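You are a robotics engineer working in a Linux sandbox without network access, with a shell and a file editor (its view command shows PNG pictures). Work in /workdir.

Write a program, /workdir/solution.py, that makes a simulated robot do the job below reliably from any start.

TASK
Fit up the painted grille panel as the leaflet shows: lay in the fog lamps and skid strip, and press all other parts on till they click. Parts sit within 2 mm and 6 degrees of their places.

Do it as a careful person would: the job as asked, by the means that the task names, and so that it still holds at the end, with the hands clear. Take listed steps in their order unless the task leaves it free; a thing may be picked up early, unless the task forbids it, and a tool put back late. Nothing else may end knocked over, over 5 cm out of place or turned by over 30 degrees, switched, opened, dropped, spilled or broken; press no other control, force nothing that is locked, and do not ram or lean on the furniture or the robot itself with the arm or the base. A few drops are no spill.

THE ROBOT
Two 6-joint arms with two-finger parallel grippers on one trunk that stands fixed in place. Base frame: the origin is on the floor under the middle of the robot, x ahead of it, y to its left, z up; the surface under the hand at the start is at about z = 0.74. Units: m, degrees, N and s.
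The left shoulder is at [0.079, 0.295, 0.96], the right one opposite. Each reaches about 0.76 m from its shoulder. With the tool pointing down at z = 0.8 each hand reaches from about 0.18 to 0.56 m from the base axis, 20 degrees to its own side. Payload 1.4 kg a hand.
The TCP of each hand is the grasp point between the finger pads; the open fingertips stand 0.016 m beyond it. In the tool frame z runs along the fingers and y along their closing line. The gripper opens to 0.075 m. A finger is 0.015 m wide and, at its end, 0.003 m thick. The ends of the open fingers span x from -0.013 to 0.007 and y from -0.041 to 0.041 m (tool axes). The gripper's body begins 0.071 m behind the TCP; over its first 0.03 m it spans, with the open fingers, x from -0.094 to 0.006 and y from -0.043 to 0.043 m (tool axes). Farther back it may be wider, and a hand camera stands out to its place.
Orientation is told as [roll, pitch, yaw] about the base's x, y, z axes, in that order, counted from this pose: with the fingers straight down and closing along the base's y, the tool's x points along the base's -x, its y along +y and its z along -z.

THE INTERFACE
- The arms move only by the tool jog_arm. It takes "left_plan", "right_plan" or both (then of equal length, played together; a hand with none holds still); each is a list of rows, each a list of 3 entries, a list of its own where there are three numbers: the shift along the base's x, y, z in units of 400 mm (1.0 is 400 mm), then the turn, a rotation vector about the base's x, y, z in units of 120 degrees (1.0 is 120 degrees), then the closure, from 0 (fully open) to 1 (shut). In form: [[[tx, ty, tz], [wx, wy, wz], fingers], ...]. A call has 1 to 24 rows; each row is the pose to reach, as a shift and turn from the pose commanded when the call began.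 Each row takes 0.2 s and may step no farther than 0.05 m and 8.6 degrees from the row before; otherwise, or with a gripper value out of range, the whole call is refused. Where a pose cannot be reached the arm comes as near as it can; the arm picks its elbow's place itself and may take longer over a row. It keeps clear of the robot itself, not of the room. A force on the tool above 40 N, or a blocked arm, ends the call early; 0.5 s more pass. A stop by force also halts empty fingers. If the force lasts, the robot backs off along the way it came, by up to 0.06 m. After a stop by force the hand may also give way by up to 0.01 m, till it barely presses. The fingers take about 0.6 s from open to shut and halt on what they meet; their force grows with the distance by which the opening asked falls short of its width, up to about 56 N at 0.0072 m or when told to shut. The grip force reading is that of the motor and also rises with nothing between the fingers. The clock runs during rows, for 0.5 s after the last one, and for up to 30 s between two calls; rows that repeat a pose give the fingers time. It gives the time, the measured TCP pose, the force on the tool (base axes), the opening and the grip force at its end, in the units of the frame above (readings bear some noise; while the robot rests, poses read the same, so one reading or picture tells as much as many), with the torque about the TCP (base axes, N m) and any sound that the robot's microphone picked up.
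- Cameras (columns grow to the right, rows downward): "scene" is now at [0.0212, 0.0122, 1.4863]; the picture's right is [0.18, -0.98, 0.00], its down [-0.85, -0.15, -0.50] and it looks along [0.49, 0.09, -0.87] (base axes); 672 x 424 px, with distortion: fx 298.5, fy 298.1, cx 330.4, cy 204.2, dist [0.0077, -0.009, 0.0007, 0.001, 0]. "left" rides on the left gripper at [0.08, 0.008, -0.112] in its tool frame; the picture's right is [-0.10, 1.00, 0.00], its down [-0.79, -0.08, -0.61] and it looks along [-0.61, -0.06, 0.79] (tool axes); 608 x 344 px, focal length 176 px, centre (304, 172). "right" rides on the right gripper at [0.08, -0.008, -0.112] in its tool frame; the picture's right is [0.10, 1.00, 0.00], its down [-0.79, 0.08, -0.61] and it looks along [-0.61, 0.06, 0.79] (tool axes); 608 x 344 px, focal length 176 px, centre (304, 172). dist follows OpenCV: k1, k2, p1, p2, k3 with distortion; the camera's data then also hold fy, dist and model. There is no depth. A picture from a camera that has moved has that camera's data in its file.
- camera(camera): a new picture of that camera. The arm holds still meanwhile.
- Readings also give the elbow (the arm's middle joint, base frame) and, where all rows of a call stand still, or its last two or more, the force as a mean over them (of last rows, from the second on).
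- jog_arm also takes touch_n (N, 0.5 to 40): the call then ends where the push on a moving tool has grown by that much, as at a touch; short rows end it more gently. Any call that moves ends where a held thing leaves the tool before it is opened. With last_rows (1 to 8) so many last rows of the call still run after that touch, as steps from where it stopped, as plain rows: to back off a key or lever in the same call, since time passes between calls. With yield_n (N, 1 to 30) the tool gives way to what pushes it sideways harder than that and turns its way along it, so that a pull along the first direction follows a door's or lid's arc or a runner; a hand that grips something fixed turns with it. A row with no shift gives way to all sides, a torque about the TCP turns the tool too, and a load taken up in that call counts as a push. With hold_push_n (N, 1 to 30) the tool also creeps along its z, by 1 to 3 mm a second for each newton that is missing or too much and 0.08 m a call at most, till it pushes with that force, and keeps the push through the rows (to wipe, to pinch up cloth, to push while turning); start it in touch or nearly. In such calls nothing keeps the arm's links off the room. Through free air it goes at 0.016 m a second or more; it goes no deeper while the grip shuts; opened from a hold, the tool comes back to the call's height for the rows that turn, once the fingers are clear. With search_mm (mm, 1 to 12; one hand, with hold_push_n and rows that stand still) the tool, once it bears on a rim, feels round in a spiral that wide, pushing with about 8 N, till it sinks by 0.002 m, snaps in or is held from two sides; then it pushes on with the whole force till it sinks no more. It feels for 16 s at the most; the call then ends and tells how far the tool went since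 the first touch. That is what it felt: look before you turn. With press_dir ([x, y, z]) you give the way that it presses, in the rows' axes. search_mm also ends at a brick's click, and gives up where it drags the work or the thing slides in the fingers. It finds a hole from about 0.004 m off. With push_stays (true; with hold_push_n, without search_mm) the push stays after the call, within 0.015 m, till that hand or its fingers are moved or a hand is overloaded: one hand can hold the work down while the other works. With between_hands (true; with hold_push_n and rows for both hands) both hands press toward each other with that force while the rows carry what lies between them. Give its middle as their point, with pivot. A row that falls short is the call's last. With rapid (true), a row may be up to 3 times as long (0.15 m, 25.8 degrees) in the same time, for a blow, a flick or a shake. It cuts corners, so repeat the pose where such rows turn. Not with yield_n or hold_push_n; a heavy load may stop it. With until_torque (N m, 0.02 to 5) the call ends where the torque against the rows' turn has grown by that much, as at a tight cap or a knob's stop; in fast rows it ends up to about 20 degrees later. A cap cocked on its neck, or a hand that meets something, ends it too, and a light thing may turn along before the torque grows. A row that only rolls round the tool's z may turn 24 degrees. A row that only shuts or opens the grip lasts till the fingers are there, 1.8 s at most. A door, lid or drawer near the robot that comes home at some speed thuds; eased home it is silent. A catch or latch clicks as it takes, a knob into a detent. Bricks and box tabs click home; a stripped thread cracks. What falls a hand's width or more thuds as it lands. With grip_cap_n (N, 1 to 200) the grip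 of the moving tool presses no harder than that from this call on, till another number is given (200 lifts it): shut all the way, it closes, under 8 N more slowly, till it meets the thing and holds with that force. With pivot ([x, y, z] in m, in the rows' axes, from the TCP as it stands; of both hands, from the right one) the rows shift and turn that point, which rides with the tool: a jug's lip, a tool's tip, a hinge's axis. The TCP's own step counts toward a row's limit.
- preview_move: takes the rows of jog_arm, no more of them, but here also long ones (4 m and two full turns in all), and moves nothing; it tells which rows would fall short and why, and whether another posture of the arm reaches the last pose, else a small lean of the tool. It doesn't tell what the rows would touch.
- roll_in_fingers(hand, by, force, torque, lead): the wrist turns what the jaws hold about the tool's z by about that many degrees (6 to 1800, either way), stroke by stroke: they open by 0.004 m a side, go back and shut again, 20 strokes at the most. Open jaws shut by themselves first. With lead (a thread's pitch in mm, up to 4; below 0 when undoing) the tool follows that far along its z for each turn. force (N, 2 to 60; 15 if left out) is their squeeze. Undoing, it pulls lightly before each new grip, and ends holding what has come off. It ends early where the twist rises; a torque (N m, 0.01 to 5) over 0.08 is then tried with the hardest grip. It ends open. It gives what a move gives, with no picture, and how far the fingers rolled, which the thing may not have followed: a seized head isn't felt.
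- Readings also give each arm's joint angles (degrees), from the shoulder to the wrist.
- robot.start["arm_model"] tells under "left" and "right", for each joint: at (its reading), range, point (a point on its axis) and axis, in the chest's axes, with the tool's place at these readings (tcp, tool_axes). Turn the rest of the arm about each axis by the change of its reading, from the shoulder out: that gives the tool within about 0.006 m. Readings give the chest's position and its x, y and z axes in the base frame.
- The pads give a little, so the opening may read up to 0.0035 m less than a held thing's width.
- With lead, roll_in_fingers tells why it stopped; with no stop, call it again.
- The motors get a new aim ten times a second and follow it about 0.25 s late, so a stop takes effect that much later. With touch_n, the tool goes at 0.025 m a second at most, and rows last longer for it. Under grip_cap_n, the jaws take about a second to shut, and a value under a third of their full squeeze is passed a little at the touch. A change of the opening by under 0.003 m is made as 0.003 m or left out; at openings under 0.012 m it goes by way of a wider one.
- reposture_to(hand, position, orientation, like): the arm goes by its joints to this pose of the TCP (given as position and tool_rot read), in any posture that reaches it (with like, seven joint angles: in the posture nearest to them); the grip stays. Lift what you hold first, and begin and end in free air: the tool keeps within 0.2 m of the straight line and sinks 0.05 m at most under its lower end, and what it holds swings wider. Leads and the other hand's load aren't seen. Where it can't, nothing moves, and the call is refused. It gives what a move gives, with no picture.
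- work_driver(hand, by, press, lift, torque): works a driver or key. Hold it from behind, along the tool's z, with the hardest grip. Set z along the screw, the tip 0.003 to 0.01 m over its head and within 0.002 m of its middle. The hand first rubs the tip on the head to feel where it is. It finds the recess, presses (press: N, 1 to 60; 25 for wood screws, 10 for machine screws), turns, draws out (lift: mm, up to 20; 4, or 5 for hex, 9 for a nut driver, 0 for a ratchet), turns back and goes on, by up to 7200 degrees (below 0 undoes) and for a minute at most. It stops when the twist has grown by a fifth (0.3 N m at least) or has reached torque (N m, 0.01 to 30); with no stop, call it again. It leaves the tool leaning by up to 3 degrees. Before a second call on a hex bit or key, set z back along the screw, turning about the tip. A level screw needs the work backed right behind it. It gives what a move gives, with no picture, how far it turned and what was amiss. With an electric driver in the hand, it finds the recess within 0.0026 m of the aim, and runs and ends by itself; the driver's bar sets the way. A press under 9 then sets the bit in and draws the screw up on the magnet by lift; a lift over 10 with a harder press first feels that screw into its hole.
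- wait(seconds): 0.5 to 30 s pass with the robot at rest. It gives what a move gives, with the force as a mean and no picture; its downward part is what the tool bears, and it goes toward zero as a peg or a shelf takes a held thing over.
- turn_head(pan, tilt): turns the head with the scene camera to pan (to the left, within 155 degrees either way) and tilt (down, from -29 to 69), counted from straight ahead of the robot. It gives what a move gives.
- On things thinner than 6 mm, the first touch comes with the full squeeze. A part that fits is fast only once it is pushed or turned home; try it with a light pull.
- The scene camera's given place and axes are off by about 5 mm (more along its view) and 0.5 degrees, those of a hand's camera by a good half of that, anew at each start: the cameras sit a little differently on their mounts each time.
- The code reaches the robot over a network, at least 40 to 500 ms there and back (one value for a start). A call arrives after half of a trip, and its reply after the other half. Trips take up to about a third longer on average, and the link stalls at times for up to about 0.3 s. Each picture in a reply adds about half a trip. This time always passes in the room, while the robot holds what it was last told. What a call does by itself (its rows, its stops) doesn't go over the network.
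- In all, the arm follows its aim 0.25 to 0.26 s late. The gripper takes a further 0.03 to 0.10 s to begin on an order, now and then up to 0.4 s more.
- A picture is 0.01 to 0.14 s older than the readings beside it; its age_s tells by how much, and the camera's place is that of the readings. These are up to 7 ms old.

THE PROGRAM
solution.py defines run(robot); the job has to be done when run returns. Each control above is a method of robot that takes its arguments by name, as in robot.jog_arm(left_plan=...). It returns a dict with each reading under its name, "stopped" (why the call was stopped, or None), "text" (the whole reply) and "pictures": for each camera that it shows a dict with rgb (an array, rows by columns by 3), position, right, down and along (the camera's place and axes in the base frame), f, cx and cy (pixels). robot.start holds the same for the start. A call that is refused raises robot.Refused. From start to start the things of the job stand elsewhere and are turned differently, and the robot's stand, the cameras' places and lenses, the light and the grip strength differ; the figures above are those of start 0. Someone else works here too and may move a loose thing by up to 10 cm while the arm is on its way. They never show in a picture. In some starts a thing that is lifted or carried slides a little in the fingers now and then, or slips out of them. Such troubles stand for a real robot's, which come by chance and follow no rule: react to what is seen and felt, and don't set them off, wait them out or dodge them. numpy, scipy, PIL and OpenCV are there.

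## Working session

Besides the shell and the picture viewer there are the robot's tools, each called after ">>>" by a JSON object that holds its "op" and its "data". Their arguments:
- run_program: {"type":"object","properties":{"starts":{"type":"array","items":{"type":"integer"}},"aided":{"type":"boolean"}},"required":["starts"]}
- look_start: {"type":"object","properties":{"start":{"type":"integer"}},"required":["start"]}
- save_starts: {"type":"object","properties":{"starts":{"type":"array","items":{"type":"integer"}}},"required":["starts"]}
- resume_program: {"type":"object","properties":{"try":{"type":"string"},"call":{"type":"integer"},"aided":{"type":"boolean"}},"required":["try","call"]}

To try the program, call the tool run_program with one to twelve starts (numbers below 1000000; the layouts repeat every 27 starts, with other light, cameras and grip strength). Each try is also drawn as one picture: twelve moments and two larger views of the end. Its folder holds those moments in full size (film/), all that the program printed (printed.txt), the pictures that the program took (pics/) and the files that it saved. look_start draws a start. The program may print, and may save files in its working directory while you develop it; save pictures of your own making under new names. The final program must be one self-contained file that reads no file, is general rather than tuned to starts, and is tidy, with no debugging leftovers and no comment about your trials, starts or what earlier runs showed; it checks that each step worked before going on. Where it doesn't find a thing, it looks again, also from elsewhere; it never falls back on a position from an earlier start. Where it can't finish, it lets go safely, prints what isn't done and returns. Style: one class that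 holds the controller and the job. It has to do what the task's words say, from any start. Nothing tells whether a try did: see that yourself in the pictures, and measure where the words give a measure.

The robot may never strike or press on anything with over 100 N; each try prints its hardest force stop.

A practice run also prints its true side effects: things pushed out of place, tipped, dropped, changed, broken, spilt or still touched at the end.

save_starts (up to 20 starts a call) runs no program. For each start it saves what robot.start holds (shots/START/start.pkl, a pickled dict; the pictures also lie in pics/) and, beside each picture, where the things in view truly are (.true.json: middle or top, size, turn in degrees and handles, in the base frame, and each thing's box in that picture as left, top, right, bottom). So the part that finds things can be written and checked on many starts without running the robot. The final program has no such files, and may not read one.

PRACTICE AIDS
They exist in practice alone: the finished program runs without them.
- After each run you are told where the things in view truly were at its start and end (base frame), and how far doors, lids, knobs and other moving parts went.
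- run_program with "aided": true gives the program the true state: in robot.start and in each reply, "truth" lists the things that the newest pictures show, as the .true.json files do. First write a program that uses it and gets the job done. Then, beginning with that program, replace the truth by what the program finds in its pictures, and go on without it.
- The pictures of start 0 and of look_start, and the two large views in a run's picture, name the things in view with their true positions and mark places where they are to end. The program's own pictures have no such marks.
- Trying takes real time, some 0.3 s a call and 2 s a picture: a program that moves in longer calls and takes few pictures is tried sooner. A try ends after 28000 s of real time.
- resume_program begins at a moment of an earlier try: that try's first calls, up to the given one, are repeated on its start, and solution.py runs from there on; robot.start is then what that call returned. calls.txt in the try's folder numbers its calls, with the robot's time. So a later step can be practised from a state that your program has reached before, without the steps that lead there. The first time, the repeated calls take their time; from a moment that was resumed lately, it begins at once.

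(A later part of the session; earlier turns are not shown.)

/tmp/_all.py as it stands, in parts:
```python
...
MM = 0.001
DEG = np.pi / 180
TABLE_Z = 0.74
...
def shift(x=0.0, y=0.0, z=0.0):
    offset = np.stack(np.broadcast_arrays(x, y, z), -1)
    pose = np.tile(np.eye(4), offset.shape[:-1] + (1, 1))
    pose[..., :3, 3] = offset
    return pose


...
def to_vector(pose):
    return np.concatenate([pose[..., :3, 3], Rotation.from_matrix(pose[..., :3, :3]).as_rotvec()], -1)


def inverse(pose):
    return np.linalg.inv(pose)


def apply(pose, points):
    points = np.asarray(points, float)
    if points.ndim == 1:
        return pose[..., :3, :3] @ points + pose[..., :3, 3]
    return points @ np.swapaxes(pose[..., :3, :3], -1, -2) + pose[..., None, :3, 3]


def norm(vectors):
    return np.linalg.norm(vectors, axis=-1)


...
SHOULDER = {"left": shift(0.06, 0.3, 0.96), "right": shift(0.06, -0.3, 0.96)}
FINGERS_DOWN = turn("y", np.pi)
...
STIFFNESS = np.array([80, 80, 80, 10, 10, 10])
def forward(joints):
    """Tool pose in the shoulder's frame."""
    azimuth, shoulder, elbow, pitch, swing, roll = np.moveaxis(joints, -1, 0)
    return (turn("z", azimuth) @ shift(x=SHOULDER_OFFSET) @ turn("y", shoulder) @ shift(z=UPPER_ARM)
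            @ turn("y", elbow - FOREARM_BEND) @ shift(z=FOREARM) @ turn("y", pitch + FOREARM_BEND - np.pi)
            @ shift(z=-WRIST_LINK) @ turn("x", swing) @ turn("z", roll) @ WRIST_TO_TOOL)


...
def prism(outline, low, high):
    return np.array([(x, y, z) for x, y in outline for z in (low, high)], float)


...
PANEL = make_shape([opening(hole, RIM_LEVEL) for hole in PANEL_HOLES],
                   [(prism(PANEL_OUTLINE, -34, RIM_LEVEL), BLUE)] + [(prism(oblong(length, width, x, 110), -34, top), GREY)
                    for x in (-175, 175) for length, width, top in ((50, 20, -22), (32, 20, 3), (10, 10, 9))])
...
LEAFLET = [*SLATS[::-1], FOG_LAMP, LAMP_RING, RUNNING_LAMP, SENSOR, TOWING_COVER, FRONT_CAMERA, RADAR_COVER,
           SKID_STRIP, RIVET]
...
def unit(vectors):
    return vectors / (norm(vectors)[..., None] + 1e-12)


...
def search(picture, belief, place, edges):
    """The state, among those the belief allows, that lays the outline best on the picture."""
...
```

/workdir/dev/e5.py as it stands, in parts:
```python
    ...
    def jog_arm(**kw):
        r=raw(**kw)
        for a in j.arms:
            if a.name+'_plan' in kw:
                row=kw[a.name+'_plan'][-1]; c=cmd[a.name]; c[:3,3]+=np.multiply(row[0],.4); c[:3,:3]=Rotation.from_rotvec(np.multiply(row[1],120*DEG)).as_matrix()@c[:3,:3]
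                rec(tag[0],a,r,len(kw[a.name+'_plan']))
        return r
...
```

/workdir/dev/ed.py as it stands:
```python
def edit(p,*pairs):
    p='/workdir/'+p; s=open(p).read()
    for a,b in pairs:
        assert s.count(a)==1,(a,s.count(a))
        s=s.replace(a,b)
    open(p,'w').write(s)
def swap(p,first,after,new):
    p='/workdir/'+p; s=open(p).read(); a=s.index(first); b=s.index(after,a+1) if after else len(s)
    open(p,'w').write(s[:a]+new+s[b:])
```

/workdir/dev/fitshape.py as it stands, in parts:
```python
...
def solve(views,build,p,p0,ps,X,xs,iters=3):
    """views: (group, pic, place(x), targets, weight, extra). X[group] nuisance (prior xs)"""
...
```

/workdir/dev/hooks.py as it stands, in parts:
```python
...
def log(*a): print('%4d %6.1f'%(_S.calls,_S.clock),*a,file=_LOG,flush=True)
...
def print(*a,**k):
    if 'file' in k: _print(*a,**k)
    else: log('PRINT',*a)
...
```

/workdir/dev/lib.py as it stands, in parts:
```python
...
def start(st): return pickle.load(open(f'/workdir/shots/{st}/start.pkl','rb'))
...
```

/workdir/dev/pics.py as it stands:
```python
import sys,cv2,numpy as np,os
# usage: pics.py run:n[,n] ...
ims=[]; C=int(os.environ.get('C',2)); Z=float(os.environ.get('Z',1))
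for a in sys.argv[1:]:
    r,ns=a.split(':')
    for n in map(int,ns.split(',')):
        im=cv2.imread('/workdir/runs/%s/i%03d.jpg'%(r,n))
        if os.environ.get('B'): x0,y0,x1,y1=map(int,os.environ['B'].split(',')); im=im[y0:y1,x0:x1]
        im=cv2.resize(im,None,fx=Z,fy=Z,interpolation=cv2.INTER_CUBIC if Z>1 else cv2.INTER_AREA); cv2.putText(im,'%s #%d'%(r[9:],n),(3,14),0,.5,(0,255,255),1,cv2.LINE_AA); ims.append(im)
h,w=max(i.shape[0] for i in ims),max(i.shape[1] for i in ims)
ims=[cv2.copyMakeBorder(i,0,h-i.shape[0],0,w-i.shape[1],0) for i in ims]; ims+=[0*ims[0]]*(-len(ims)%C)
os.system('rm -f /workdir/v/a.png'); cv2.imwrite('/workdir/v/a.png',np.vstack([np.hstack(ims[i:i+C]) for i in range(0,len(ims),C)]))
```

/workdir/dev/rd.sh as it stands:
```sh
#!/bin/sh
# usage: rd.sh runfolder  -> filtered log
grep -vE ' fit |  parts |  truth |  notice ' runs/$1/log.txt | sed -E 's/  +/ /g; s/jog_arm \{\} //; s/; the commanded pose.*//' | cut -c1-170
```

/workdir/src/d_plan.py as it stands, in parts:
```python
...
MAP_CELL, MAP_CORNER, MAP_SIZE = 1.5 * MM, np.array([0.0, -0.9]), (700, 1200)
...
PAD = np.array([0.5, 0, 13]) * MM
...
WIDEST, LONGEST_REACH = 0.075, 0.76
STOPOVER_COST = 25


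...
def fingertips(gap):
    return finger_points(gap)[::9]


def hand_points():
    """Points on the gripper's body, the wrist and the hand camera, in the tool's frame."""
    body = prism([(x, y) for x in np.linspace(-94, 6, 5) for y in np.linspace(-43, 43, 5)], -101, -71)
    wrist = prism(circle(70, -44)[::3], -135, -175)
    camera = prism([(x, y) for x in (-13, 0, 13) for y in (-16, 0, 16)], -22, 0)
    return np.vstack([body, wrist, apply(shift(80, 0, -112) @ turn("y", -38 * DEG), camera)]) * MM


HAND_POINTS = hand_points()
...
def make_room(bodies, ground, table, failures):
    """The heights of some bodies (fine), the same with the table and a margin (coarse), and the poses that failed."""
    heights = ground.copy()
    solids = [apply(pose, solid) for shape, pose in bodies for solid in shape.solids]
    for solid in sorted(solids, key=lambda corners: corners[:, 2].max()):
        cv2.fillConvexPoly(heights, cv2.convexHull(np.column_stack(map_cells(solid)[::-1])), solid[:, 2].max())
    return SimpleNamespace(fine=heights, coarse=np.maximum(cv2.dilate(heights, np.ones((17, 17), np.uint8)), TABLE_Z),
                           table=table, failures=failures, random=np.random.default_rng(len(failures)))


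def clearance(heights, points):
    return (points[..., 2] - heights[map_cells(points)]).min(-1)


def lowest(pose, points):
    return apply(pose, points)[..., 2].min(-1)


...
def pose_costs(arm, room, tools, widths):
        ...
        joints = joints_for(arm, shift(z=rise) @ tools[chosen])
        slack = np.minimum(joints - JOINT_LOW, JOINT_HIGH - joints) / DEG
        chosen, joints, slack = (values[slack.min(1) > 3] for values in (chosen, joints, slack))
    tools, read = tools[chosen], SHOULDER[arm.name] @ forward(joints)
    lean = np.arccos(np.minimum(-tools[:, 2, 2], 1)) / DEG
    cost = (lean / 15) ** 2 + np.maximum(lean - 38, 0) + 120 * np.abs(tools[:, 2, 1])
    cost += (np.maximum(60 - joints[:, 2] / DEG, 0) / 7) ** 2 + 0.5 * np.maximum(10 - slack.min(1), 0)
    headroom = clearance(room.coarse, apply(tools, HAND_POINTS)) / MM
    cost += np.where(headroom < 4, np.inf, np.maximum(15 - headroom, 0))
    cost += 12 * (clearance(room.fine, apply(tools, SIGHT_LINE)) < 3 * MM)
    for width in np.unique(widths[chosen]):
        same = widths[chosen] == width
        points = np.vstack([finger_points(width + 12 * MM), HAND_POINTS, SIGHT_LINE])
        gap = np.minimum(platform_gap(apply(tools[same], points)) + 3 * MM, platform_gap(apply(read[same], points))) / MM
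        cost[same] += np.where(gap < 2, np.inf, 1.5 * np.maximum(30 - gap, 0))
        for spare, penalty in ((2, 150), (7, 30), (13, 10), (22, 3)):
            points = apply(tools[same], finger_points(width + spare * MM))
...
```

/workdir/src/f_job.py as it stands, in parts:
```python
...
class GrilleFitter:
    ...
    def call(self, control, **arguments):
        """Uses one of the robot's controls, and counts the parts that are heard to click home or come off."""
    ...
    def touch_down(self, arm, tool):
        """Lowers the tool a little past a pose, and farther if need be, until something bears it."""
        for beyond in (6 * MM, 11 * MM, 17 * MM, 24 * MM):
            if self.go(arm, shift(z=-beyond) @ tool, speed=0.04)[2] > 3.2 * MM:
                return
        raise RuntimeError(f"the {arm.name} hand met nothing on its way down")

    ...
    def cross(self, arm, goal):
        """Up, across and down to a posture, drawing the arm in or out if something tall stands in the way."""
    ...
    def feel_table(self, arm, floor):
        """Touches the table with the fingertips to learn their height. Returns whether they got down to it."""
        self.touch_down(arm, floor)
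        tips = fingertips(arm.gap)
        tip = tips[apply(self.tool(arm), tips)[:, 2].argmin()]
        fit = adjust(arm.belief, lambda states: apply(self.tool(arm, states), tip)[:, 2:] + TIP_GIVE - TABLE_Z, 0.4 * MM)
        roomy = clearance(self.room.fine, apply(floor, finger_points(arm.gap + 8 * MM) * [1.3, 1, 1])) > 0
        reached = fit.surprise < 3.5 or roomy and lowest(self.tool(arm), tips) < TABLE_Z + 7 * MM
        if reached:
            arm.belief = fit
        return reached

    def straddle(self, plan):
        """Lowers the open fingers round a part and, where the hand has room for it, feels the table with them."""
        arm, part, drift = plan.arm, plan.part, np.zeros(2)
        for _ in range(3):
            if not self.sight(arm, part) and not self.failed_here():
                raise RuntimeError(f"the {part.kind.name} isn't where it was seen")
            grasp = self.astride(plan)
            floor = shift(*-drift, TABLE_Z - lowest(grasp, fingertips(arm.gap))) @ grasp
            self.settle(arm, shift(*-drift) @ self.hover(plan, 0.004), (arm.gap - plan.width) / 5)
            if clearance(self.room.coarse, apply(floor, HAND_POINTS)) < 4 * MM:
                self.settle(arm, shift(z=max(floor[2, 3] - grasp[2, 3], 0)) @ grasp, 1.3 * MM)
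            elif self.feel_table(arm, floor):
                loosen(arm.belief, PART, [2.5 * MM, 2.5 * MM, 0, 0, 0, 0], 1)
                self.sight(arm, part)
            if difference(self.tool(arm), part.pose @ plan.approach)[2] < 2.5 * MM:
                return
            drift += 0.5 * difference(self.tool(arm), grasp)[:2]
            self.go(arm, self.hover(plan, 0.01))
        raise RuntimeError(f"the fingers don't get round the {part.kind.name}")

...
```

```bash
cd /workdir && sed -n 1,179p src/a_core.py | grep -v '^\s*$' | cut -c1-200 | sed -n 14,140p; cat dev/lib.py | head -20
```

```text
# Poses are 4 x 4 matrices; most helpers also take stacks of them.
def shift(x=0.0, y=0.0, z=0.0):
    offset = np.stack(np.broadcast_arrays(x, y, z), -1)
    pose = np.tile(np.eye(4), offset.shape[:-1] + (1, 1))
    pose[..., :3, 3] = offset
    return pose
def turn(axis, angle):
    i, j = {"x": (1, 2), "y": (2, 0), "z": (0, 1)}[axis]
    pose = np.tile(np.eye(4), np.shape(angle) + (1, 1))
    pose[..., i, i] = pose[..., j, j] = np.cos(angle)
    pose[..., j, i] = np.sin(angle)
    pose[..., i, j] = -np.sin(angle)
    return pose
def to_pose(vector):
    """Pose from a shift and a rotation vector."""
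    vector = np.asarray(vector, float)
    pose = shift(vector[..., 0], vector[..., 1], vector[..., 2])
    pose[..., :3, :3] = Rotation.from_rotvec(vector[..., 3:]).as_matrix()
    return pose
def to_vector(pose):
    return np.concatenate([pose[..., :3, 3], Rotation.from_matrix(pose[..., :3, :3]).as_rotvec()], -1)
def inverse(pose):
    return np.linalg.inv(pose)
def apply(pose, points):
    points = np.asarray(points, float)
    if points.ndim == 1:
        return pose[..., :3, :3] @ points + pose[..., :3, 3]
    return points @ np.swapaxes(pose[..., :3, :3], -1, -2) + pose[..., None, :3, 3]
def norm(vectors):
    return np.linalg.norm(vectors, axis=-1)
def difference(pose, origin):
    """The shift and the rotation vector that lead from one pose to another."""
    return np.concatenate([(pose - origin)[..., :3, 3], to_vector(pose @ inverse(origin))[..., 3:]], -1)
# The arm. Joints: azimuth, shoulder, elbow, wrist pitch, wrist swing, roll.
SHOULDER = {"left": shift(0.06, 0.3, 0.96), "right": shift(0.06, -0.3, 0.96)}
FINGERS_DOWN = turn("y", np.pi)
WRIST_TO_TOOL = shift(-0.044, 0, -0.1663) @ FINGERS_DOWN
SHOULDER_OFFSET, UPPER_ARM, FOREARM, FOREARM_BEND, WRIST_LINK = 0.02, 0.264, 0.25224, 13.76 * DEG, 0.074
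JOINT_LOW = np.array([-140, -60, 27, -86, -80, -117]) * DEG
JOINT_HIGH = np.array([140, 115, 165, 86, 80, 117]) * DEG
FRICTION = np.array([0.17, 0.33, 0.26, 0.15, 0.19, 0.16]) * DEG
STIFFNESS = np.array([80, 80, 80, 10, 10, 10])
def forward(joints):
    """Tool pose in the shoulder's frame."""
    azimuth, shoulder, elbow, pitch, swing, roll = np.moveaxis(joints, -1, 0)
    return (turn("z", azimuth) @ shift(x=SHOULDER_OFFSET) @ turn("y", shoulder) @ shift(z=UPPER_ARM)
            @ turn("y", elbow - FOREARM_BEND) @ shift(z=FOREARM) @ turn("y", pitch + FOREARM_BEND - np.pi)
            @ shift(z=-WRIST_LINK) @ turn("x", swing) @ turn("z", roll) @ WRIST_TO_TOOL)
def backward(pose):
    """Joint angles for a tool pose in the shoulder's frame; the elbow is straight if it is too far."""
    wrist = pose @ inverse(WRIST_TO_TOOL)
    azimuth = np.arctan2(wrist[..., 1, 3], wrist[..., 0, 3])
    wrist = turn("z", -azimuth) @ wrist
    lean = np.arctan2(wrist[..., 0, 2], wrist[..., 2, 2])
    swing = -np.arcsin(np.clip(wrist[..., 1, 2], -1, 1))
    roll = np.arctan2(wrist[..., 1, 0], wrist[..., 1, 1])
    out = wrist[..., 0, 3] + WRIST_LINK * np.sin(lean) - SHOULDER_OFFSET
    up = wrist[..., 2, 3] + WRIST_LINK * np.cos(lean)
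    bend = np.arccos(np.clip((out**2 + up**2 - UPPER_ARM**2 - FOREARM**2) / (2 * UPPER_ARM * FOREARM), -1, 1))
    shoulder = np.arctan2(out, up) - np.arctan2(FOREARM * np.sin(bend), UPPER_ARM + FOREARM * np.cos(bend))
    elbow = bend + FOREARM_BEND
    return np.stack([azimuth, shoulder, elbow, lean + np.pi - shoulder - elbow, swing, roll], -1)
def yielding(joints, point=(0, 0, 0.015)):
    """How far each joint gives for a newton that pushes a point of the tool along x, along y and up."""
    places = apply(forward(joints[..., None, :] + 1e-5 * np.eye(7, 6)), point).swapaxes(-1, -2)
    return (places[..., :6] - places[..., 6:]) / 1e-5 / STIFFNESS
# What is estimated for each arm: how it differs from its readings, and the pose of the part it deals with.
OFFSETS, BASE, MOUNT, GIVE, LOCAL, PART = (slice(6 * k, 6 * k + 6) for k in range(6))
LOCAL_SIGMA = np.array([0.09, 0.07, 0.09, 0.17, 0.15, 0.2]) * DEG
GIVE_MEAN = np.array([0.13, 0.045, 0.045, 0.4, 0.17, 0.09]) * DEG
STATE_SIGMA = np.concatenate([np.array([1, 2, 2, 3.5, 1.5, 3.5]) * DEG, [16 * MM, 9 * MM, 9 * MM], [0.7 * DEG] * 3,
                              [2 * MM, 2.5 * MM, 3.5 * MM], [0.35 * DEG] * 3, 0.6 * GIVE_MEAN, LOCAL_SIGMA, [MM] * 6])
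def true_joints(arm, states, joints):
    """Joint angles for their readings, with offsets, sag under gravity and play in the gears."""
    _, shoulder, elbow, pitch, _, _ = np.moveaxis(joints, -1, 0)
    upper, fore = UPPER_ARM * np.sin(shoulder), FOREARM * np.sin(shoulder + elbow - FOREARM_BEND)
    hand = apply(forward(joints * [0, 1, 1, 1, 1, 1]), [-0.025, 0, -0.09])
    at_wrist = 6.2 * WRIST_LINK * np.sin(shoulder + elbow + pitch) + 6.9 * (hand[..., 0] - SHOULDER_OFFSET - upper - fore)
    at_elbow = at_wrist + 20.3 * fore
    loads = np.stack(np.broadcast_arrays(arm.play, at_elbow + 32.6 * upper, at_elbow, at_wrist,
                                         -np.tanh(hand[..., 1] / 0.007), 0), -1)
    actual = joints + states[..., OFFSETS] + states[..., LOCAL] + states[..., GIVE] * loads
    actual[..., 3] += states[..., GIVE][..., 5] * np.tanh(at_wrist / 0.1)
    return actual
def true_tool(arm, states, joints):
    return SHOULDER[arm.name] @ to_pose(states[..., BASE]) @ forward(true_joints(arm, states, joints))
def joints_for(arm, poses):
    """The joint readings at which the tool truly has these poses in the room."""
    joints = wanted = backward(inverse(SHOULDER[arm.name] @ to_pose(arm.belief.mean[BASE])) @ poses)
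    for _ in range(2):
        joints = joints + wanted - true_joints(arm, arm.belief.mean, joints)
    return joints
def new_belief(sigma):
    return SimpleNamespace(mean=np.zeros(len(sigma)), cov=np.diag(np.square(sigma)))
def loosen(belief, block, sigma, keep=0.0):
    """Keeps only a share of what is known about a block of the state and adds new doubt."""
    belief.mean[block] *= keep
    belief.cov[block] *= keep
    belief.cov[:, block] *= keep
    belief.cov[block, block] += np.diag(np.square(sigma))
def root_of(belief):
    return np.linalg.cholesky(belief.cov + 1e-14 * np.eye(len(belief.mean)))
def adjust(belief, misfit, sigma, start=None, outlier=np.inf, shared=0.0):
    """The belief after learning that misfit(state) is zero, within sigma and an error shared by all entries."""
    root, size = root_of(belief), len(belief.mean)
    place = np.append(np.zeros(size) if start is None else np.linalg.solve(root, start - belief.mean), 0)
    for _ in range(3):
        state = belief.mean + root @ place[:size]
        values = misfit(np.vstack([state, state + 1e-3 * root.T]))
        slopes = np.vstack([(values[1:] - values[0]) / 1e-3, np.full(values.shape[1], shared)])
        errors = values[0] + shared * place[size]
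        weighted = slopes / np.square(sigma) / (1 + (errors / outlier) ** 2) ** 2
        information = weighted @ slopes.T + np.eye(size + 1)
        place -= np.linalg.solve(information, weighted @ errors + place)
    return SimpleNamespace(mean=belief.mean + root @ place[:size], surprise=norm(place),
                           cov=root @ inverse(information)[:size, :size] @ root.T)
def nudged(pose, about, vector):
    """A pose after a small shift and a turn about a point."""
    return shift(*about) @ to_pose(vector) @ shift(*-about) @ pose
"""dev: load the src pieces into one namespace, with a tap on trace()"""
import glob,pickle,json,time,sys,os
_src=''.join(open(f).read() for f in sorted(glob.glob('/workdir/src/[a-y]_*.py')))
_src=_src.replace("    fit.share = fit.length /","    fit.dbg=(edges,targets,weight,misfit(state),project(picture, apply(place(state), edges.points)))\n    fit.share = fit.length /")
open('/tmp/_all.py','w').write(_src)
exec(compile(_src,'/tmp/_all.py','exec'))
np.set_printoptions(precision=2,suppress=True,linewidth=200)
def save(n,im): cv2.imwrite('/workdir/v/'+n+'.png',np.clip(im,0,255).astype(np.uint8)[...,::-1] if im.ndim==3 else im)
def toolread(r,h):
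    T=shift(*r[h+'_position']); T[:3,:3]=Rotation.from_euler('xyz',r[h+'_tool_rot'],degrees=True).as_matrix(); return T@FINGERS_DOWN
def oldlog(st):
    D=f'/workdir/runs/006_start{st}'; L=pickle.load(open(D+'/log.pkl','rb'))
    for i,(t,r) in enumerate(L):
        if t.startswith('cam'): yield t,(lambda r=r:read_picture(list(pickle.load(open(D+'/'+r['pictures'],'rb')).values())[0])),L[i-1][1]
def start(st): return pickle.load(open(f'/workdir/shots/{st}/start.pkl','rb'))
def truth(st): return json.load(open(f'/workdir/shots/{st}/pics/000_scene.true.json'))['things']
def draw(pic,fits,box=None,z=2,size=None):
    if box is None: box=(0,0,pic.rgb.shape[1],pic.rgb.shape[0])
    x0,y0,x1,y1=[int(v) for v in box]
    if size: z=size/(x1-x0)
```

```bash
cd /workdir && cat > dev/contact.py <<'E'
exec(open('/workdir/dev/lib.py').read())
# usage: contact.py run call...  -> joint deviation, implied wrench
R=pickle.load(open(f'/workdir/runs/{sys.argv[1]}/rec.pkl','rb'))
for r in R:
    if r['what']=='steer' and r['call'] in map(int,sys.argv[2:]):
        q,c=r['q'],r['c']; dev=q-r['w'][-1]; T=forward(q)
        J=np.array([to_vector(inverse(T)@forward(q+1e-5*e))/1e-5 for e in np.eye(6)])
        W=np.linalg.solve(J,dev*STIFFNESS); F,M=W[:3],W[3:]
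        print(r['call'],r['by'][-3:],'q',q/DEG,'\n   dev',dev/DEG,'Fread',r['F'],'Fbase',T[:3,:3]@F,'line pt(tool mm)',np.cross(F,M)/(F@F)/MM,'dir',unit(F))
E
OMP_NUM_THREADS=1 python3 dev/contact.py 023_start185 577 578 582 586; grep -n "felt" runs/023_start185/log.txt | tail -22 | head -8;  python3 dev/pics.py 023_start185:126,127
```

```text
577 ['straddle', 'settle', 'go'] q [-43.99  78.96  40.26  75.36  38.   -66.39] 
   dev [ 0.04  0.52 -0.52  0.49 -0.31  0.05] Fread [ 2.  -2.9 -0.9] Fbase [ 12.19 -14.79  -1.92] line pt(tool mm) [ -18.55  -61.31 -253.49] dir [-0.39  0.9  -0.19]
578 ['g', 'touch_down', 'go'] q [-44.07  81.67  38.17  73.62  38.62 -66.57] 
   dev [-0.08 -1.22 -0.99  1.64  0.37 -0.14] Fread [-2.3  1.7  4.4] Fbase [  7.98 -10.4    3.14] line pt(tool mm) [  -5.43 -114.8  -225.56] dir [-0.19  0.88 -0.44]
582 ['g', 'touch_down', 'go'] q [-43.78  80.75  40.07  73.32  38.49 -66.22] 
   dev [-0.11 -1.57 -0.43  1.65  0.14  0.06] Fread [-4.1  2.7  6. ] Fbase [-3.78  3.55  5.26] line pt(tool mm) [ -72.36   39.1  -174.24] dir [ 0.64 -0.65 -0.41]
586 ['g', 'touch_down', 'go'] q [-43.66  81.39  38.8   74.34  38.46 -66.22] 
   dev [ 0.01 -1.04 -1.53  2.47  0.06  0.05] Fread [-4.7  2.   5.8] Fbase [ 18.79 -23.22   1.87] line pt(tool mm) [ -10.54  -91.47 -246.4 ] dir [-0.3   0.9  -0.32]
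362: 544 1170.9   felt -0.9 True
387: 578 1238.7   felt 9.1 False
392: 582 1244.1   felt 9.6 False
397: 586 1249.6   felt 9.8 False
407: 597 1275.4   felt 0.7 True
423: 618 1315.7   felt 8.7 False
428: 622 1321.4   felt 8.3 False
433: 626 1326.8   felt 8.3 False
```

View /workdir/v/a.png

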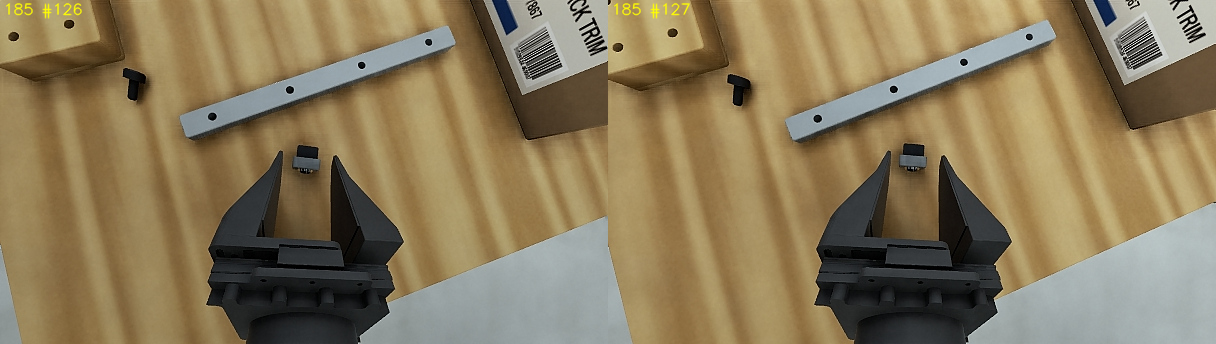

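```bash
cd /workdir && cat > dev/bodyfit.py <<'E'
exec(open('/workdir/dev/lib.py').read())
KN={k.name:k for k in LEAFLET}; SH=dict(zip(['s4','s3','s2','s1','fog','ring','run','sens','tow','cam','radar','strip','rivet'],LEAFLET))
for D in sorted(glob.glob('/workdir/runs/019_*')+glob.glob('/workdir/runs/020_*')+glob.glob('/workdir/runs/023_*')):
    R=pickle.load(open(D+'/rec.pkl','rb')); N={r['n']:r for r in R if r['what']=='notice'}; F={r['n']:r for r in R if r['what']=='fit' and r['name']=='panel'}
    st=int(D.split('start')[1])%27; blk=[t for t in pickle.load(open('/workdir/dev/layouts.pkl','rb'))[st] if 'block' in t['name'] or 'holder' in t['name']]
    p=None
    for l in open(D+'/log.txt'):
        m=re.search(r'PLAN (\w+) (\w+) cost \S+ at \[(.*?)\] \[(.*?)\] .* w(\d+) .*#(\d+)',l)
        if m: p=m
        m=re.search(r'felt (\S+) (\w+)',l)
        if m and p:
            rp=np.array(p[4].split(),float); felt=float(m[1])
            if rp[1]>=12:
                T=shift(); T[:3,:3]=Rotation.from_euler('xyz',rp,degrees=True).as_matrix(); T=T@FINGERS_DOWN@shift(*-PAD)
                n=N[int(p[6])]; xy=np.array(p[3].split(),float)*MM; k=SH[p[1]]
                me=min([q for q in n['parts'] if not q[2]],key=lambda q:norm(q[1][:2,3]-xy)); c=apply(me[1],[0,0,k.sunk+.004])
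                T=shift(*c[:2])@T; T=shift(z=TABLE_Z+felt*MM-lowest(T,fingertips(.04)))@T
                room=make_room([(PANEL,n['panel'])]+[(KN[q[0]].shape,q[1]) for q in n['parts'] if q is not me],np.zeros(MAP_SIZE,np.float32),None,[])
                H=np.maximum(room.fine,TABLE_Z); cl=[clearance(H,apply(T,np.array([(x,y,z) for y in range(-43,44,4)])*MM))/MM for x,z in ((-94,-71),(-94,-51),(-80,-38),(-110,-65))]
                if cl[1]<3 or felt>4.5: print(D[-12:],p[1],rp,felt,np.round(cl))
            p=None
E
OMP_NUM_THREADS=1 timeout 500 python3 dev/bodyfit.py | grep -v "cam \[ *0\. *42" | cut -c1-110
```

```text
Traceback (most recent call last):
  File "/workdir/dev/bodyfit.py", line 5, in <module>
    st=int(D.split('start')[1])%27; blk=[t for t in pickle.load(open('/workdir/dev/layouts.pkl','rb'))[st] if 'block' in t['name'] or 'holder' in t['name']]
                                                                                                                         ~^^^^^^^^
IndexError: only integers, slices (`:`), ellipsis (`...`), numpy.newaxis (`None`) and integer or boolean arrays are valid indices
```

```bash
cd /workdir && sed -i '/st=int(D.split/d' dev/bodyfit.py && OMP_NUM_THREADS=1 timeout 500 python3 dev/bodyfit.py | grep -v "cam \[ *-\?0\. *42" | cut -c1-110 | tr -s ' '
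```

```text
/019_start28 cam [ 0. 38. -115.] 1.2 [16. -0. -2. 1.]
/019_start34 cam [ 0. 38. 41.] 0.7 [15. -1. -2. 1.]
/019_start34 rivet [ 0. 35. -119.] 5.9 [27. 10. 8. 13.]
/019_start39 cam [ 0. 38. -130.] 1.6 [16. 0. -1. 1.]
/019_start39 rivet [ 0. 39. -74.] 2.6 [15. -1. -2. 0.]
/019_start39 rivet [ 0. 41. 86.] 7.5 [15. 0. -0. 0.]
/019_start40 rivet [ 0. 39. -79.] 3.3 [16. 0. -1. 1.]
/019_start43 cam [ 0. 30. -53.] 9.1 [24. 6. 19. 28.]
/019_start43 cam [ 0. 38. 68.] 1.9 [16. 1. -1. 2.]
/019_start45 cam [ 0. 38. -88.] 1.8 [16. 1. -1. 2.]
/019_start45 cam [ 0. 38. -87.] 1.3 [16. 0. -2. 1.]
/019_start45 cam [ 0. 38. -90.] 0.9 [15. -0. -2. 1.]
/019_start45 cam [ 0. 38. -85.] 1.0 [15. -0. -2. 1.]
/019_start45 rivet [ 0. 17. -17.] 5.0 [20. 1. -7. 10.]
/020_start54 s2 [ 0. 32. -172.] 10.3 [21. 4. 17. 7.]
/020_start58 cam [ 0. 38. 95.] 1.3 [16. 0. -2. 1.]
/020_start62 cam [ 0. 38. 116.] 1.2 [16. -0. -2. 1.]
/020_start62 rivet [ 0. 31. 26.] 3.7 [16. -1. 12. 20.]
/020_start63 ring [ 36. 14. -103.] 6.7 [43. 27. 20. 34.]
/020_start63 s1 [ 0. 24. 88.] 7.6 [18. 0. -6. 40.]
/020_start66 cam [ 0. 38. -83.] 1.3 [ 16. 0. -19. 1.]
/020_start66 rivet [ 0. 39. -94.] 2.0 [14. -1. -3. -0.]
/020_start68 cam [ 0. 38. -76.] 0.1 [15. -1. -3. -0.]
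/020_start68 rivet [ 0. 15. 14.] 31.1 [47. 28. 31. 37.]
/020_start76 s3 [ 0. 24. 90.] 6.7 [18. -1. -7. 6.]
/020_start78 cam [ 0. 37. -88.] 0.3 [17. 1. -1. 3.]
/020_start78 rivet [ 0. 23. -6.] 9.3 [55. 37. 31. 44.]
/020_start78 rivet [ 0. 23. 4.] 8.3 [54. 36. 30. 43.]
/020_start78 rivet [ 0. 39. -69.] 2.5 [15. -1. -2. 0.]
023_start162 s2 [ 0. 32. -173.] 9.9 [20. 3. 17. 7.]
023_start162 rivet [ 0. 39. 117.] 3.5 [16. 0. -1. 1.]
023_start165 rivet [ 0. 19. 123.] 7.6 [28. 9. 2. 18.]
023_start170 cam [ 0. 38. -74.] 5.1 [20. 4. 2. 5.]
023_start171 s1 [ 0. 24. 88.] 8.0 [19. 1. -6. 40.]
023_start173 ring [ 0. 32. 152.] 9.1 [36. 20. 16. 23.]
023_start178 cam [ 0. 37. 39.] 1.1 [18. 2. -0. 3.]
023_start180 fog [ 0. 32. 2.] 0.1 [ 11. -8. -12. 14.]
023_start180 cam [ 0. 37. -91.] 8.9 [26. 10. -4. 11.]
023_start180 cam [ 0. 37. -90.] 8.5 [25. 9. -5. 11.]
023_start180 cam [ 0. 33. -97.] 9.0 [22. 17. 14. 9.]
023_start183 run [ 0. 20. -30.] 1.2 [20. 1. -6. 9.]
```

```bash
cd /workdir && for r in 020 023; do for d in runs/${r}_*; do dev/rd.sh $(basename $d) | sed -E 's/\[ +/[/g' | awk -v d=$(basename $d) '/PLAN/{ if (s!="") print s; s=""; on=($4=="rivet" && $0 ~ / seat /); if(on){match($0,/\] \[[^]]*\] -> \[[^]]*\]/); s=substr(d,10)" "substr($5,1,1)" "substr($0,RSTART+2,RLENGTH-2); k=0}} on&&/#[0-9]+ at /{k++; if(k>2&&k<9) s=s" "$7} on&&/inserted/{s=s" IN"} on&&/ press /{s=s" "$(NF-1)$NF} END{if (s!="") print s}'; done; done | tr -s ' ' | paste -sd';' | fold -w 4000
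```

```text
54 r [0 -39 83] -> [0 36 171] 12. 12.4 12.4 12.3 9.7 IN 2]ok;54 r [0 -35 2] -> [0 40 156] 6.9 IN 1]ok;54 r [0 -39 74] -> [0 36 156] 6.9 IN 5]ok;54 l [0 -39 -96] -> [0 36 -144] 6.6 IN 2]ok;58 r [0 -39 78] -> [0 36 160] 7.3 IN 4]ok;58 r [0 -39 9] -> [0 36 160] 6.9 IN 5]ok;58 r [0 23 176] -> [0 -52 -20] 7. IN 1]ok;58 r [0 35 -146] -> [0 -40 -5] 7. IN 7]ok;62 r [0 -39 94] -> [0 36 152] 7.3 IN 5]ok;62 r [0 27 -46] -> [0 -48 17] 5.8 IN 2]ok;62 r [0 23 -4] -> [0 -52 17] 10.4 11.4 12.5 25.3 25.5 25.6;62 r [0 27 0] -> [0 -48 17] 17.9 23.3 12.9 9.7 13. 10.;62 r [0 31 26] -> [0 -44 122];62 r [0 27 11] -> [0 -48 107] 11.1 11.1 11. 7. IN 1]NOCLICK 2]NOCLICK;62 l [0 -39 -76] -> [0 36 -163] 5.6 IN 2]ok;66 r [0 35 -49] -> [0 -40 36] 6.5 IN 1]ok;66 r [0 -39 83] -> [0 36 -54] 6.6 IN 4]ok;66 r [0 39 -94] -> [0 -36 51] 6.6 IN 1]ok;66 r [0 35 -86] -> [0 -40 51] 7. IN 5]ok;68 r [0 -39 129] -> [0 36 110] 6.5 IN 2]ok;68 r [0 31 -42] -> [0 -44 -40] 6.7 IN 3]ok;68 r [0 -39 0] -> [0 36 -85] 7. IN 4]ok;68 r [0 -39 73] -> [0 36 170];68 l [0 15 14] -> [0 -60 -100];68 r [0 -39 90] -> [0 36 170] 8.6 IN 5]ok;78 r [0 -39 72] -> [0 36 -83] 7.2 IN 3]ok;78 r [0 23 0] -> [0 -52 52] 7.3 IN 2]ok;78 r [0 23 -6] -> [0 -52 52];78 r [0 23 4] -> [0 -52 52];78 r [0 39 -69] -> [0 -36 52] 5.7 IN 2]ok;78 l [0 -39 -51] -> [0 36 -128] 6.3 IN 2]ok;162 r [0 -39 82] -> [0 36 126] 4.5 IN 4]ok;162 r [0 -35 4] -> [0 40 156] 5.7 IN 2]ok;162 r [0 39 117] -> [0 -36 96] 7.8 IN 5]ok;162 l [0 -39 -90] -> [0 36 111] 13.3 13.2 12.3 20.3 18.3 20.3;162 l [0 -39 -90] -> [0 36 -99] 9.1 IN 2]ok;165 r [0 -35 -53] -> [0 40 156] 4.1 IN 3]ok;165 r [0 -39 113] -> [0 36 156] 7.4 IN 2]ok;165 l [0 -35 -90] -> [0 40 -144] 9.5 IN 4]ok;165 r [0 -39 94] -> [0 36 141] 7.7 IN 3]ok;170 r [0 -39 96] -> [0 36 152] 6.4 IN 1]ok;170 r [0 -27 131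] -> [0 48 137] 6.9 IN 4]ok;170 r [0 -39 67] -> [0 36 152] 10.8 11.1 9.8 20.1 14.5 20.1;170 r [0 -39 63] -> [0 36 -73] 8.8 IN 3]ok;170 l [0 -39 -96] -> [0 36 -148] 12.7 13. 12.6 10.5 14.1 20.3;170 l [0 -39 -88] -> [0 36 77] 9. IN 2]ok;171 r [0 -39 53] -> [0 36 150] 4.3 IN 6]ok;171 l [0 -39 -5] -> [0 36 -135] 16.6 16.3 16.1 15.8 23.1 23.3;178 r [0 35 -37] -> [0 -40 10] 7.4 IN 7]ok;178 r [0 -27 -95] -> [0 48 130] 6.8 IN 1]ok;178 r [0 -39 111] -> [0 36 145] 4.6 IN 3]ok;180 l [0 -27 -76] -> [0 48 110] 11.5 13.5 10.6 19.2 16.3 19.4;180 l [0 -39 -74] -> [0 36 -130] 9.3 IN 3]ok;180 r [0 39 -96] -> [0 -36 50];180 r [0 -39 92] -> [0 36 -70] 9.4 IN 2]ok;180 r [0 -39 91] -> [0 36 140] 6.8 IN 2]ok;180 l [0 -39 -83] -> [0 36 -100] 7.9 IN 2]ok
```

```bash
cd /workdir && cp -r src src_023 && cat > /tmp/e.py <<'E'
exec(open('/workdir/dev/ed.py').read())
edit('src/d_plan.py',
("""    body = prism([(x, y) for x in np.linspace(-94, 6, 5) for y in np.linspace(-43, 43, 5)], -101, -71)
""","""    profile = [(6, -101), (6, -71), (-25, -71), (-55, -71), (-84, -44), (-100, -56), (-110, -72), (-104, -101)]
    body = [(x, y, z) for x, z in profile for y in np.linspace(-43, 43, 5)]
"""),
("""    return SimpleNamespace(fine=heights, coarse=np.maximum(cv2.dilate(heights, np.ones((17, 17), np.uint8)), TABLE_Z),
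                           table=table, failures=failures, random=np.random.default_rng(len(failures)))
""","""    coarse = np.maximum(cv2.dilate(heights, np.ones((17, 17), np.uint8)), TABLE_Z - HEADROOM)
    return SimpleNamespace(fine=heights, coarse=coarse, table=table, failures=failures, random=np.random.default_rng(len(failures)))
"""),
("np.where(headroom < 4, np.inf,","np.where(headroom < HEADROOM / MM, np.inf,"),
("STOPOVER_COST = 25\n","HEADROOM = 4 * MM  # that the gripper's body keeps over everything but the bare table\nSTOPOVER_COST = 25\n"),
)
edit('src/f_job.py',
("""        \"\"\"Touches the table with the fingertips to learn their height. Returns whether they got down to it.\"\"\"
        self.touch_down(arm, floor)
        tips = fingertips(arm.gap)
""","""        \"\"\"Touches the table to learn the hand's height. Returns whether it got down to it.\"\"\"
        self.touch_down(arm, floor)
        tips = np.vstack([fingertips(arm.gap), HAND_POINTS])
"""),
("TABLE_Z - lowest(grasp, fingertips(arm.gap))) @ grasp","TABLE_Z - lowest(grasp, np.vstack([fingertips(arm.gap), HAND_POINTS]))) @ grasp"),
("apply(floor, HAND_POINTS)) < 4 * MM:","apply(floor, HAND_POINTS)) < 0.9 * HEADROOM:"),
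)
E
python3 /tmp/e.py
dev/rs.sh 023_start173; dev/rs.sh 023_start178 | tail -8
```

```text
 58 184.2 the front camera isn't where it was seen. <sight #17> cam right cost 255 at [681.5 -9.1] [ 0 -54 42] -> [ 0 -54 41] w26 STOP [ 460.4 -189.9] #16
 376 819.0 the fingers don't get round the lamp ring. <sight #81> ring left cost 17 at [565.5 595.5] [ 0 32 152] -> [ 0 32 -151] w57 seat #78
 531 1141.2 the running lamp doesn't go in. <at #117> run left cost 39 at [472.5 591. ] [ 0 -36 72] -> [ 0 -36 -1] w72 seat #98
 765 1641.1 (out of reach). <plan> radar left cost 13 at [ 274.5 -280.5] [ 0 -36 -83] -> [ 0 -36 -1] w46 seat #163
 768 1644.9 (out of reach). <plan> 
 771 1648.5 (out of reach). <plan> 
 774 1652.2 (out of reach). <plan> 
 777 1655.8 (out of reach). <plan> 
 780 1659.4 (out of reach). <plan> 
 783 1663.0 (out of reach). <plan> 
 784 1664.7 F [-0.9, -0.5, 2.3] w 0.0749 heard: thud
 786 1666.9 (out of reach). <plan> 
 789 1670.4 (out of reach). <plan> 
 792 1674.5 (out of reach). <plan> 
 794 1677.6 (out of reach). <plan> 
 796 1680.6 (out of reach). <plan> 
 raise RuntimeError("too many mishaps")
RuntimeError: too many mishaps
 raise RuntimeError("too many mishaps")
RuntimeError: too many mishaps
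 796 1680.6 END fitted 14 clicks 12 fails 15 real 1234 cpu 67
 849 1700.6 (out of reach). <plan> rivet right cost 244 at [ 168.3 -330.7] [ 27 -10 92] -> [ -3 -15 93] w20 STOP [ 262.7 -119.1] #194 
 858 1727.8 (out of reach). <plan> rivet right cost 268 at [ 168.2 -330.7] [ 25 -11 91] -> [ -4 -16 57] w20 STOP [ 371.2 -322.2] #195 
 866 1748.8 (out of reach). <plan> rivet right cost 283 at [ 168.7 -330.5] [-29 3 -76] -> [ 0 2 -38] w18 STOP [ 335.3 -285.3] #196 
 873 1768.3 (out of reach). <plan> rivet right cost 291 at [ 171. -331.8] [26 -8 92] -> [ -3 -10 84] w19 STOP [262.5 -79.3] #197 
 884 1793.8 (out of reach). <sight #199> rivet right cost 289 at [ 170.3 -331.7] [26 -9 92] -> [ -4 -10 84] w18 STOP [ 373. -292.6] #198 
 893 1819.8 (out of reach). <plan> rivet right cost 312 at [ 171. -330.1] [28 2 91] -> [-1 2 87] w19 STOP [ 264.7 -166.2] #200 
 895 1823.4 Not done: push rivet <plan> 
 899 1835.1 END fitted 19 clicks 16 fails 6 real 1430 cpu 106
```

```bash
cd /workdir && awk '$1>=758 && $1<=786' runs/023_start173/log.txt | cut -c1-420 | grep -v "fit " | head -12; awk '$1>=845 && $1<=858' runs/023_start178/log.txt | grep jog_arm | cut -c1-520; cat > /tmp/s.py <<'E'
exec(open('/workdir/dev/lib.py').read())
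np.set_printoptions(precision=0)
R=pickle.load(open(f'/workdir/runs/{sys.argv[1]}/rec.pkl','rb'))
for r in R:
    if r['what']=='steer' and int(sys.argv[2])<=r['call']<=int(sys.argv[3]):
        print(r['call'],r['arm'],r['by'][-3:],'q',r['q']/DEG,(SHOULDER[r['arm']]@forward(r['q']))[:3,3]/MM)
E
cp /tmp/s.py dev/steers.py; python3 dev/steers.py 023_start173 755 772; sed -n '762,767p' runs/023_start173/calls.txt | cut -c1-200; ls runs/023_start173 | grep -v '^i[0-9]'
```

```text
 758 1626.1     jog_arm {} F [-1.4, 0.2, 17.2] w 0.0  heard: snap
 759 1627.8   press cam left L0/0 [12, 17, 3] ok
 762 1635.2   notice #163 rivet(0.34,-0.07)p1.0 radar(0.27,-0.28)w1.3 rivet(0.26,-0.15)p1.1 | extra 
 762 1635.2 PLAN radar left cost 13 at [ 274.5 -280.5] [  0 -36 -83] -> [  0 -36  -1] w46 seat #163 true-ref [ 1.5  2.5 -0.5] yaw -170 tilt 0
 764 1640.2     jog_arm {} F [2.2, -4.5, 1.6] w 0.0624  left hand out of reach, approached as far as the arm can: row 6 (row 6: the arm would meet the robot's body; short by 0.013 m and 5.0 degrees)
 765 1641.1     jog_arm {} F [-0.1, 0.1, 0.5] w 0.0624  left hand out of reach, approached as far as the arm can: row 1 (row 1: the arm can't take that pose from this posture; short by 0.02 m and 0.0 degrees)
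 765 1641.1 PRINT Trouble: the left arm was held up (out of reach).
 767 1644.0     jog_arm {} F [-0.4, 0.8, -0.4] w 0.0714  left hand out of reach, approached as far as the arm can: row 1 (row 1: the arm would meet the robot's body; short by 0.015 m and 2.0 degrees)
 768 1644.9     jog_arm {} F [-0.6, 1.5, 0.4] w 0.0714  left hand out of reach, approached as far as the arm can: row 1 (row 1: the arm can't take that pose from this posture; short by 0.023 m and 0.0 degrees)
 768 1644.9 PRINT Trouble: the left arm was held up (out of reach).
 770 1647.6     jog_arm {} F [0.5, -1.2, 1.0] w 0.075  left hand out of reach, approached as far as the arm can: row 1 (row 1: the arm would meet the robot's body; short by 0.01 m and 2.0 degrees)
 771 1648.5     jog_arm {} F [0.1, 0.1, 0.2] w 0.075  left hand out of reach, approached as far as the arm can: row 1 (row 1: the arm can't take that pose from this posture; short by 0.028 m and 0.0 degrees)
 848 1699.3     jog_arm {} F [1.2, -0.1, 0.5] w 0.0259  right hand out of reach, approached as far as the arm can: row 16 (row 16: the arm would meet the robot's body; short by 0.006 m and 1.0 degrees)
 857 1726.6     jog_arm {} F [0.1, 0.0, -0.7] w 0.0259  right hand out of reach, approached as far as the arm can: row 9 (row 9: the arm would meet the robot's body; short by 0.007 m and 1.0 degrees)
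755 left ['push_home', 'settle', 'go'] q [-12.  49.  72.  58.  -1.  39.] [472. 180. 817.]
756 left ['g', 'touch_down', 'go'] q [-12.  50.  73.  56.  -1.  40.] [473. 180. 806.]
760 left ['push_home', 'rise', 'go'] q [-12.  49.  70.  61.  -1.  39.] [474. 181. 826.]
761 left ['view_spots', 'travel', 'cross'] q [-69.  51.  63.  43.  14. 113.] [ 269. -248.  864.]
762 1635.4 s camera
763 1638.3 s jog_arm
764 1640.2 s jog_arm
765 1641.1 s jog_arm
766 1643.0 s jog_arm
767 1644.0 s jog_arm
calls.txt
film
film.png
log.txt
pics
printed.txt
rec.pkl
solution.py
```

```bash
cd /workdir && cat > /tmp/az.py <<'E'
exec(open('/workdir/dev/lib.py').read())
np.set_printoptions(precision=0)
L=[]
for D in sorted(glob.glob('/workdir/runs/019_*')+glob.glob('/workdir/runs/02[0-3]_*')):
    R=pickle.load(open(D+'/rec.pkl','rb'))
    for r in R:
        if r['what']=='steer':
            s=-1 if r['arm']=='left' else 1
            if s*r['q'][0]>55*DEG and 'cross' in r['by']: L.append((round(s*r['q'][0]/DEG),D[-12:],r['by'][-3],r['q']/DEG))
for l in sorted(L,key=lambda l:l[0])[-14:]: print(*l)
print(len(L))
E
OMP_NUM_THREADS=1 python3 /tmp/az.py; grep -c "robot's body" runs/01[789]_*/log.txt runs/02*/log.txt | grep -v ":0"; python3 - <<'E'
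import cv2,numpy as np,glob
f=sorted(glob.glob('/workdir/runs/023_start173/film/*')); print(f[-3:]); im=cv2.imread('/workdir/runs/023_start173/film.png'); print(im.shape)
h=im.shape[0]; cv2.imwrite('/workdir/v/a.png',cv2.resize(im[int(h*.55):],None,fx=.8,fy=.8,interpolation=cv2.INTER_AREA))
E
```

```text
70 /020_start80 view_spots [70. 46. 69. 67. -7. 94.]
70 /021_start62 view_spots [ -70.   37.   83.   59.   11. -100.]
70 023_start162 view_spots [-70.  36.  77.  66.  13. -84.]
70 023_start180 view_spots [-70.  15. 111.  47.  -8. -76.]
71 /019_start27 view_spots [-71.  31.  92.  54.  12. -95.]
71 /020_start54 view_spots [-71.  30.  94.  53.  12. -96.]
71 /020_start57 view_spots [71. 44. 61. 70. 10. 63.]
72 /020_start65 view_spots [ -72.   14.  106.   57.    7. -101.]
73 023_start184 view_spots [73. 57. 47. 66. -2. 90.]
74 /019_start39 view_spots [74. 33. 75. 70. 12. 94.]
75 /019_start47 view_spots [75. 44. 72. 64. -7. 87.]
76 /020_start65 view_spots [76. 29. 79. 66. 11. 75.]
77 /019_start43 view_spots [77. 51. 58. 60. -6. 89.]
79 /019_start40 view_spots [-79.  48.  61.  67.  13. -90.]
243
runs/017_start8/log.txt:4
runs/018_start20/log.txt:2
runs/019_start43/log.txt:11
runs/023_start173/log.txt:10
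runs/023_start178/log.txt:6
['/workdir/runs/023_start173/film/09_1200s.png', '/workdir/runs/023_start173/film/10_1405s.png', '/workdir/runs/023_start173/film/11_1681s.png']
(1000, 1280, 3)
```

View /workdir/v/a.png

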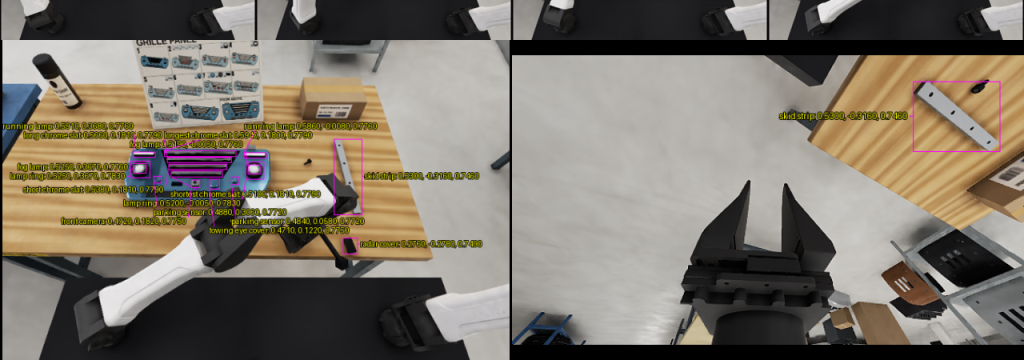

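```bash
cd /workdir && cat > solution.py <<'E'
import re
def run(robot):
    def show(r): print(r['left_position'],r['left_tool_rot'],r['left_joint angles'],r['left_elbow'])
    show(robot.start); print(robot.start['right_joint angles'],robot.start['right_elbow'])
    for name,row in dict(x=[[.05,0,0],[0,0,0]],X=[[-.05,0,0],[0,0,0]],y=[[0,.05,0],[0,0,0]],Y=[[0,-.05,0],[0,0,0]],z=[[0,0,.05],[0,0,0]],Z=[[0,0,-.05],[0,0,0]],r=[[0,0,0],[0,0,.05]],R=[[0,0,0],[0,0,-.05]],o=[[0,0,0],[0,0,0]]).items():
        print(name,robot.preview_move(left_plan=[row+[.17]])['text'].replace('\n',' ')[:230])
    r=robot.jog_arm(left_plan=[[[.0625,0,.05],[0,0,0],.17]]*3); show(r)
E
```

```text
(no output)
```

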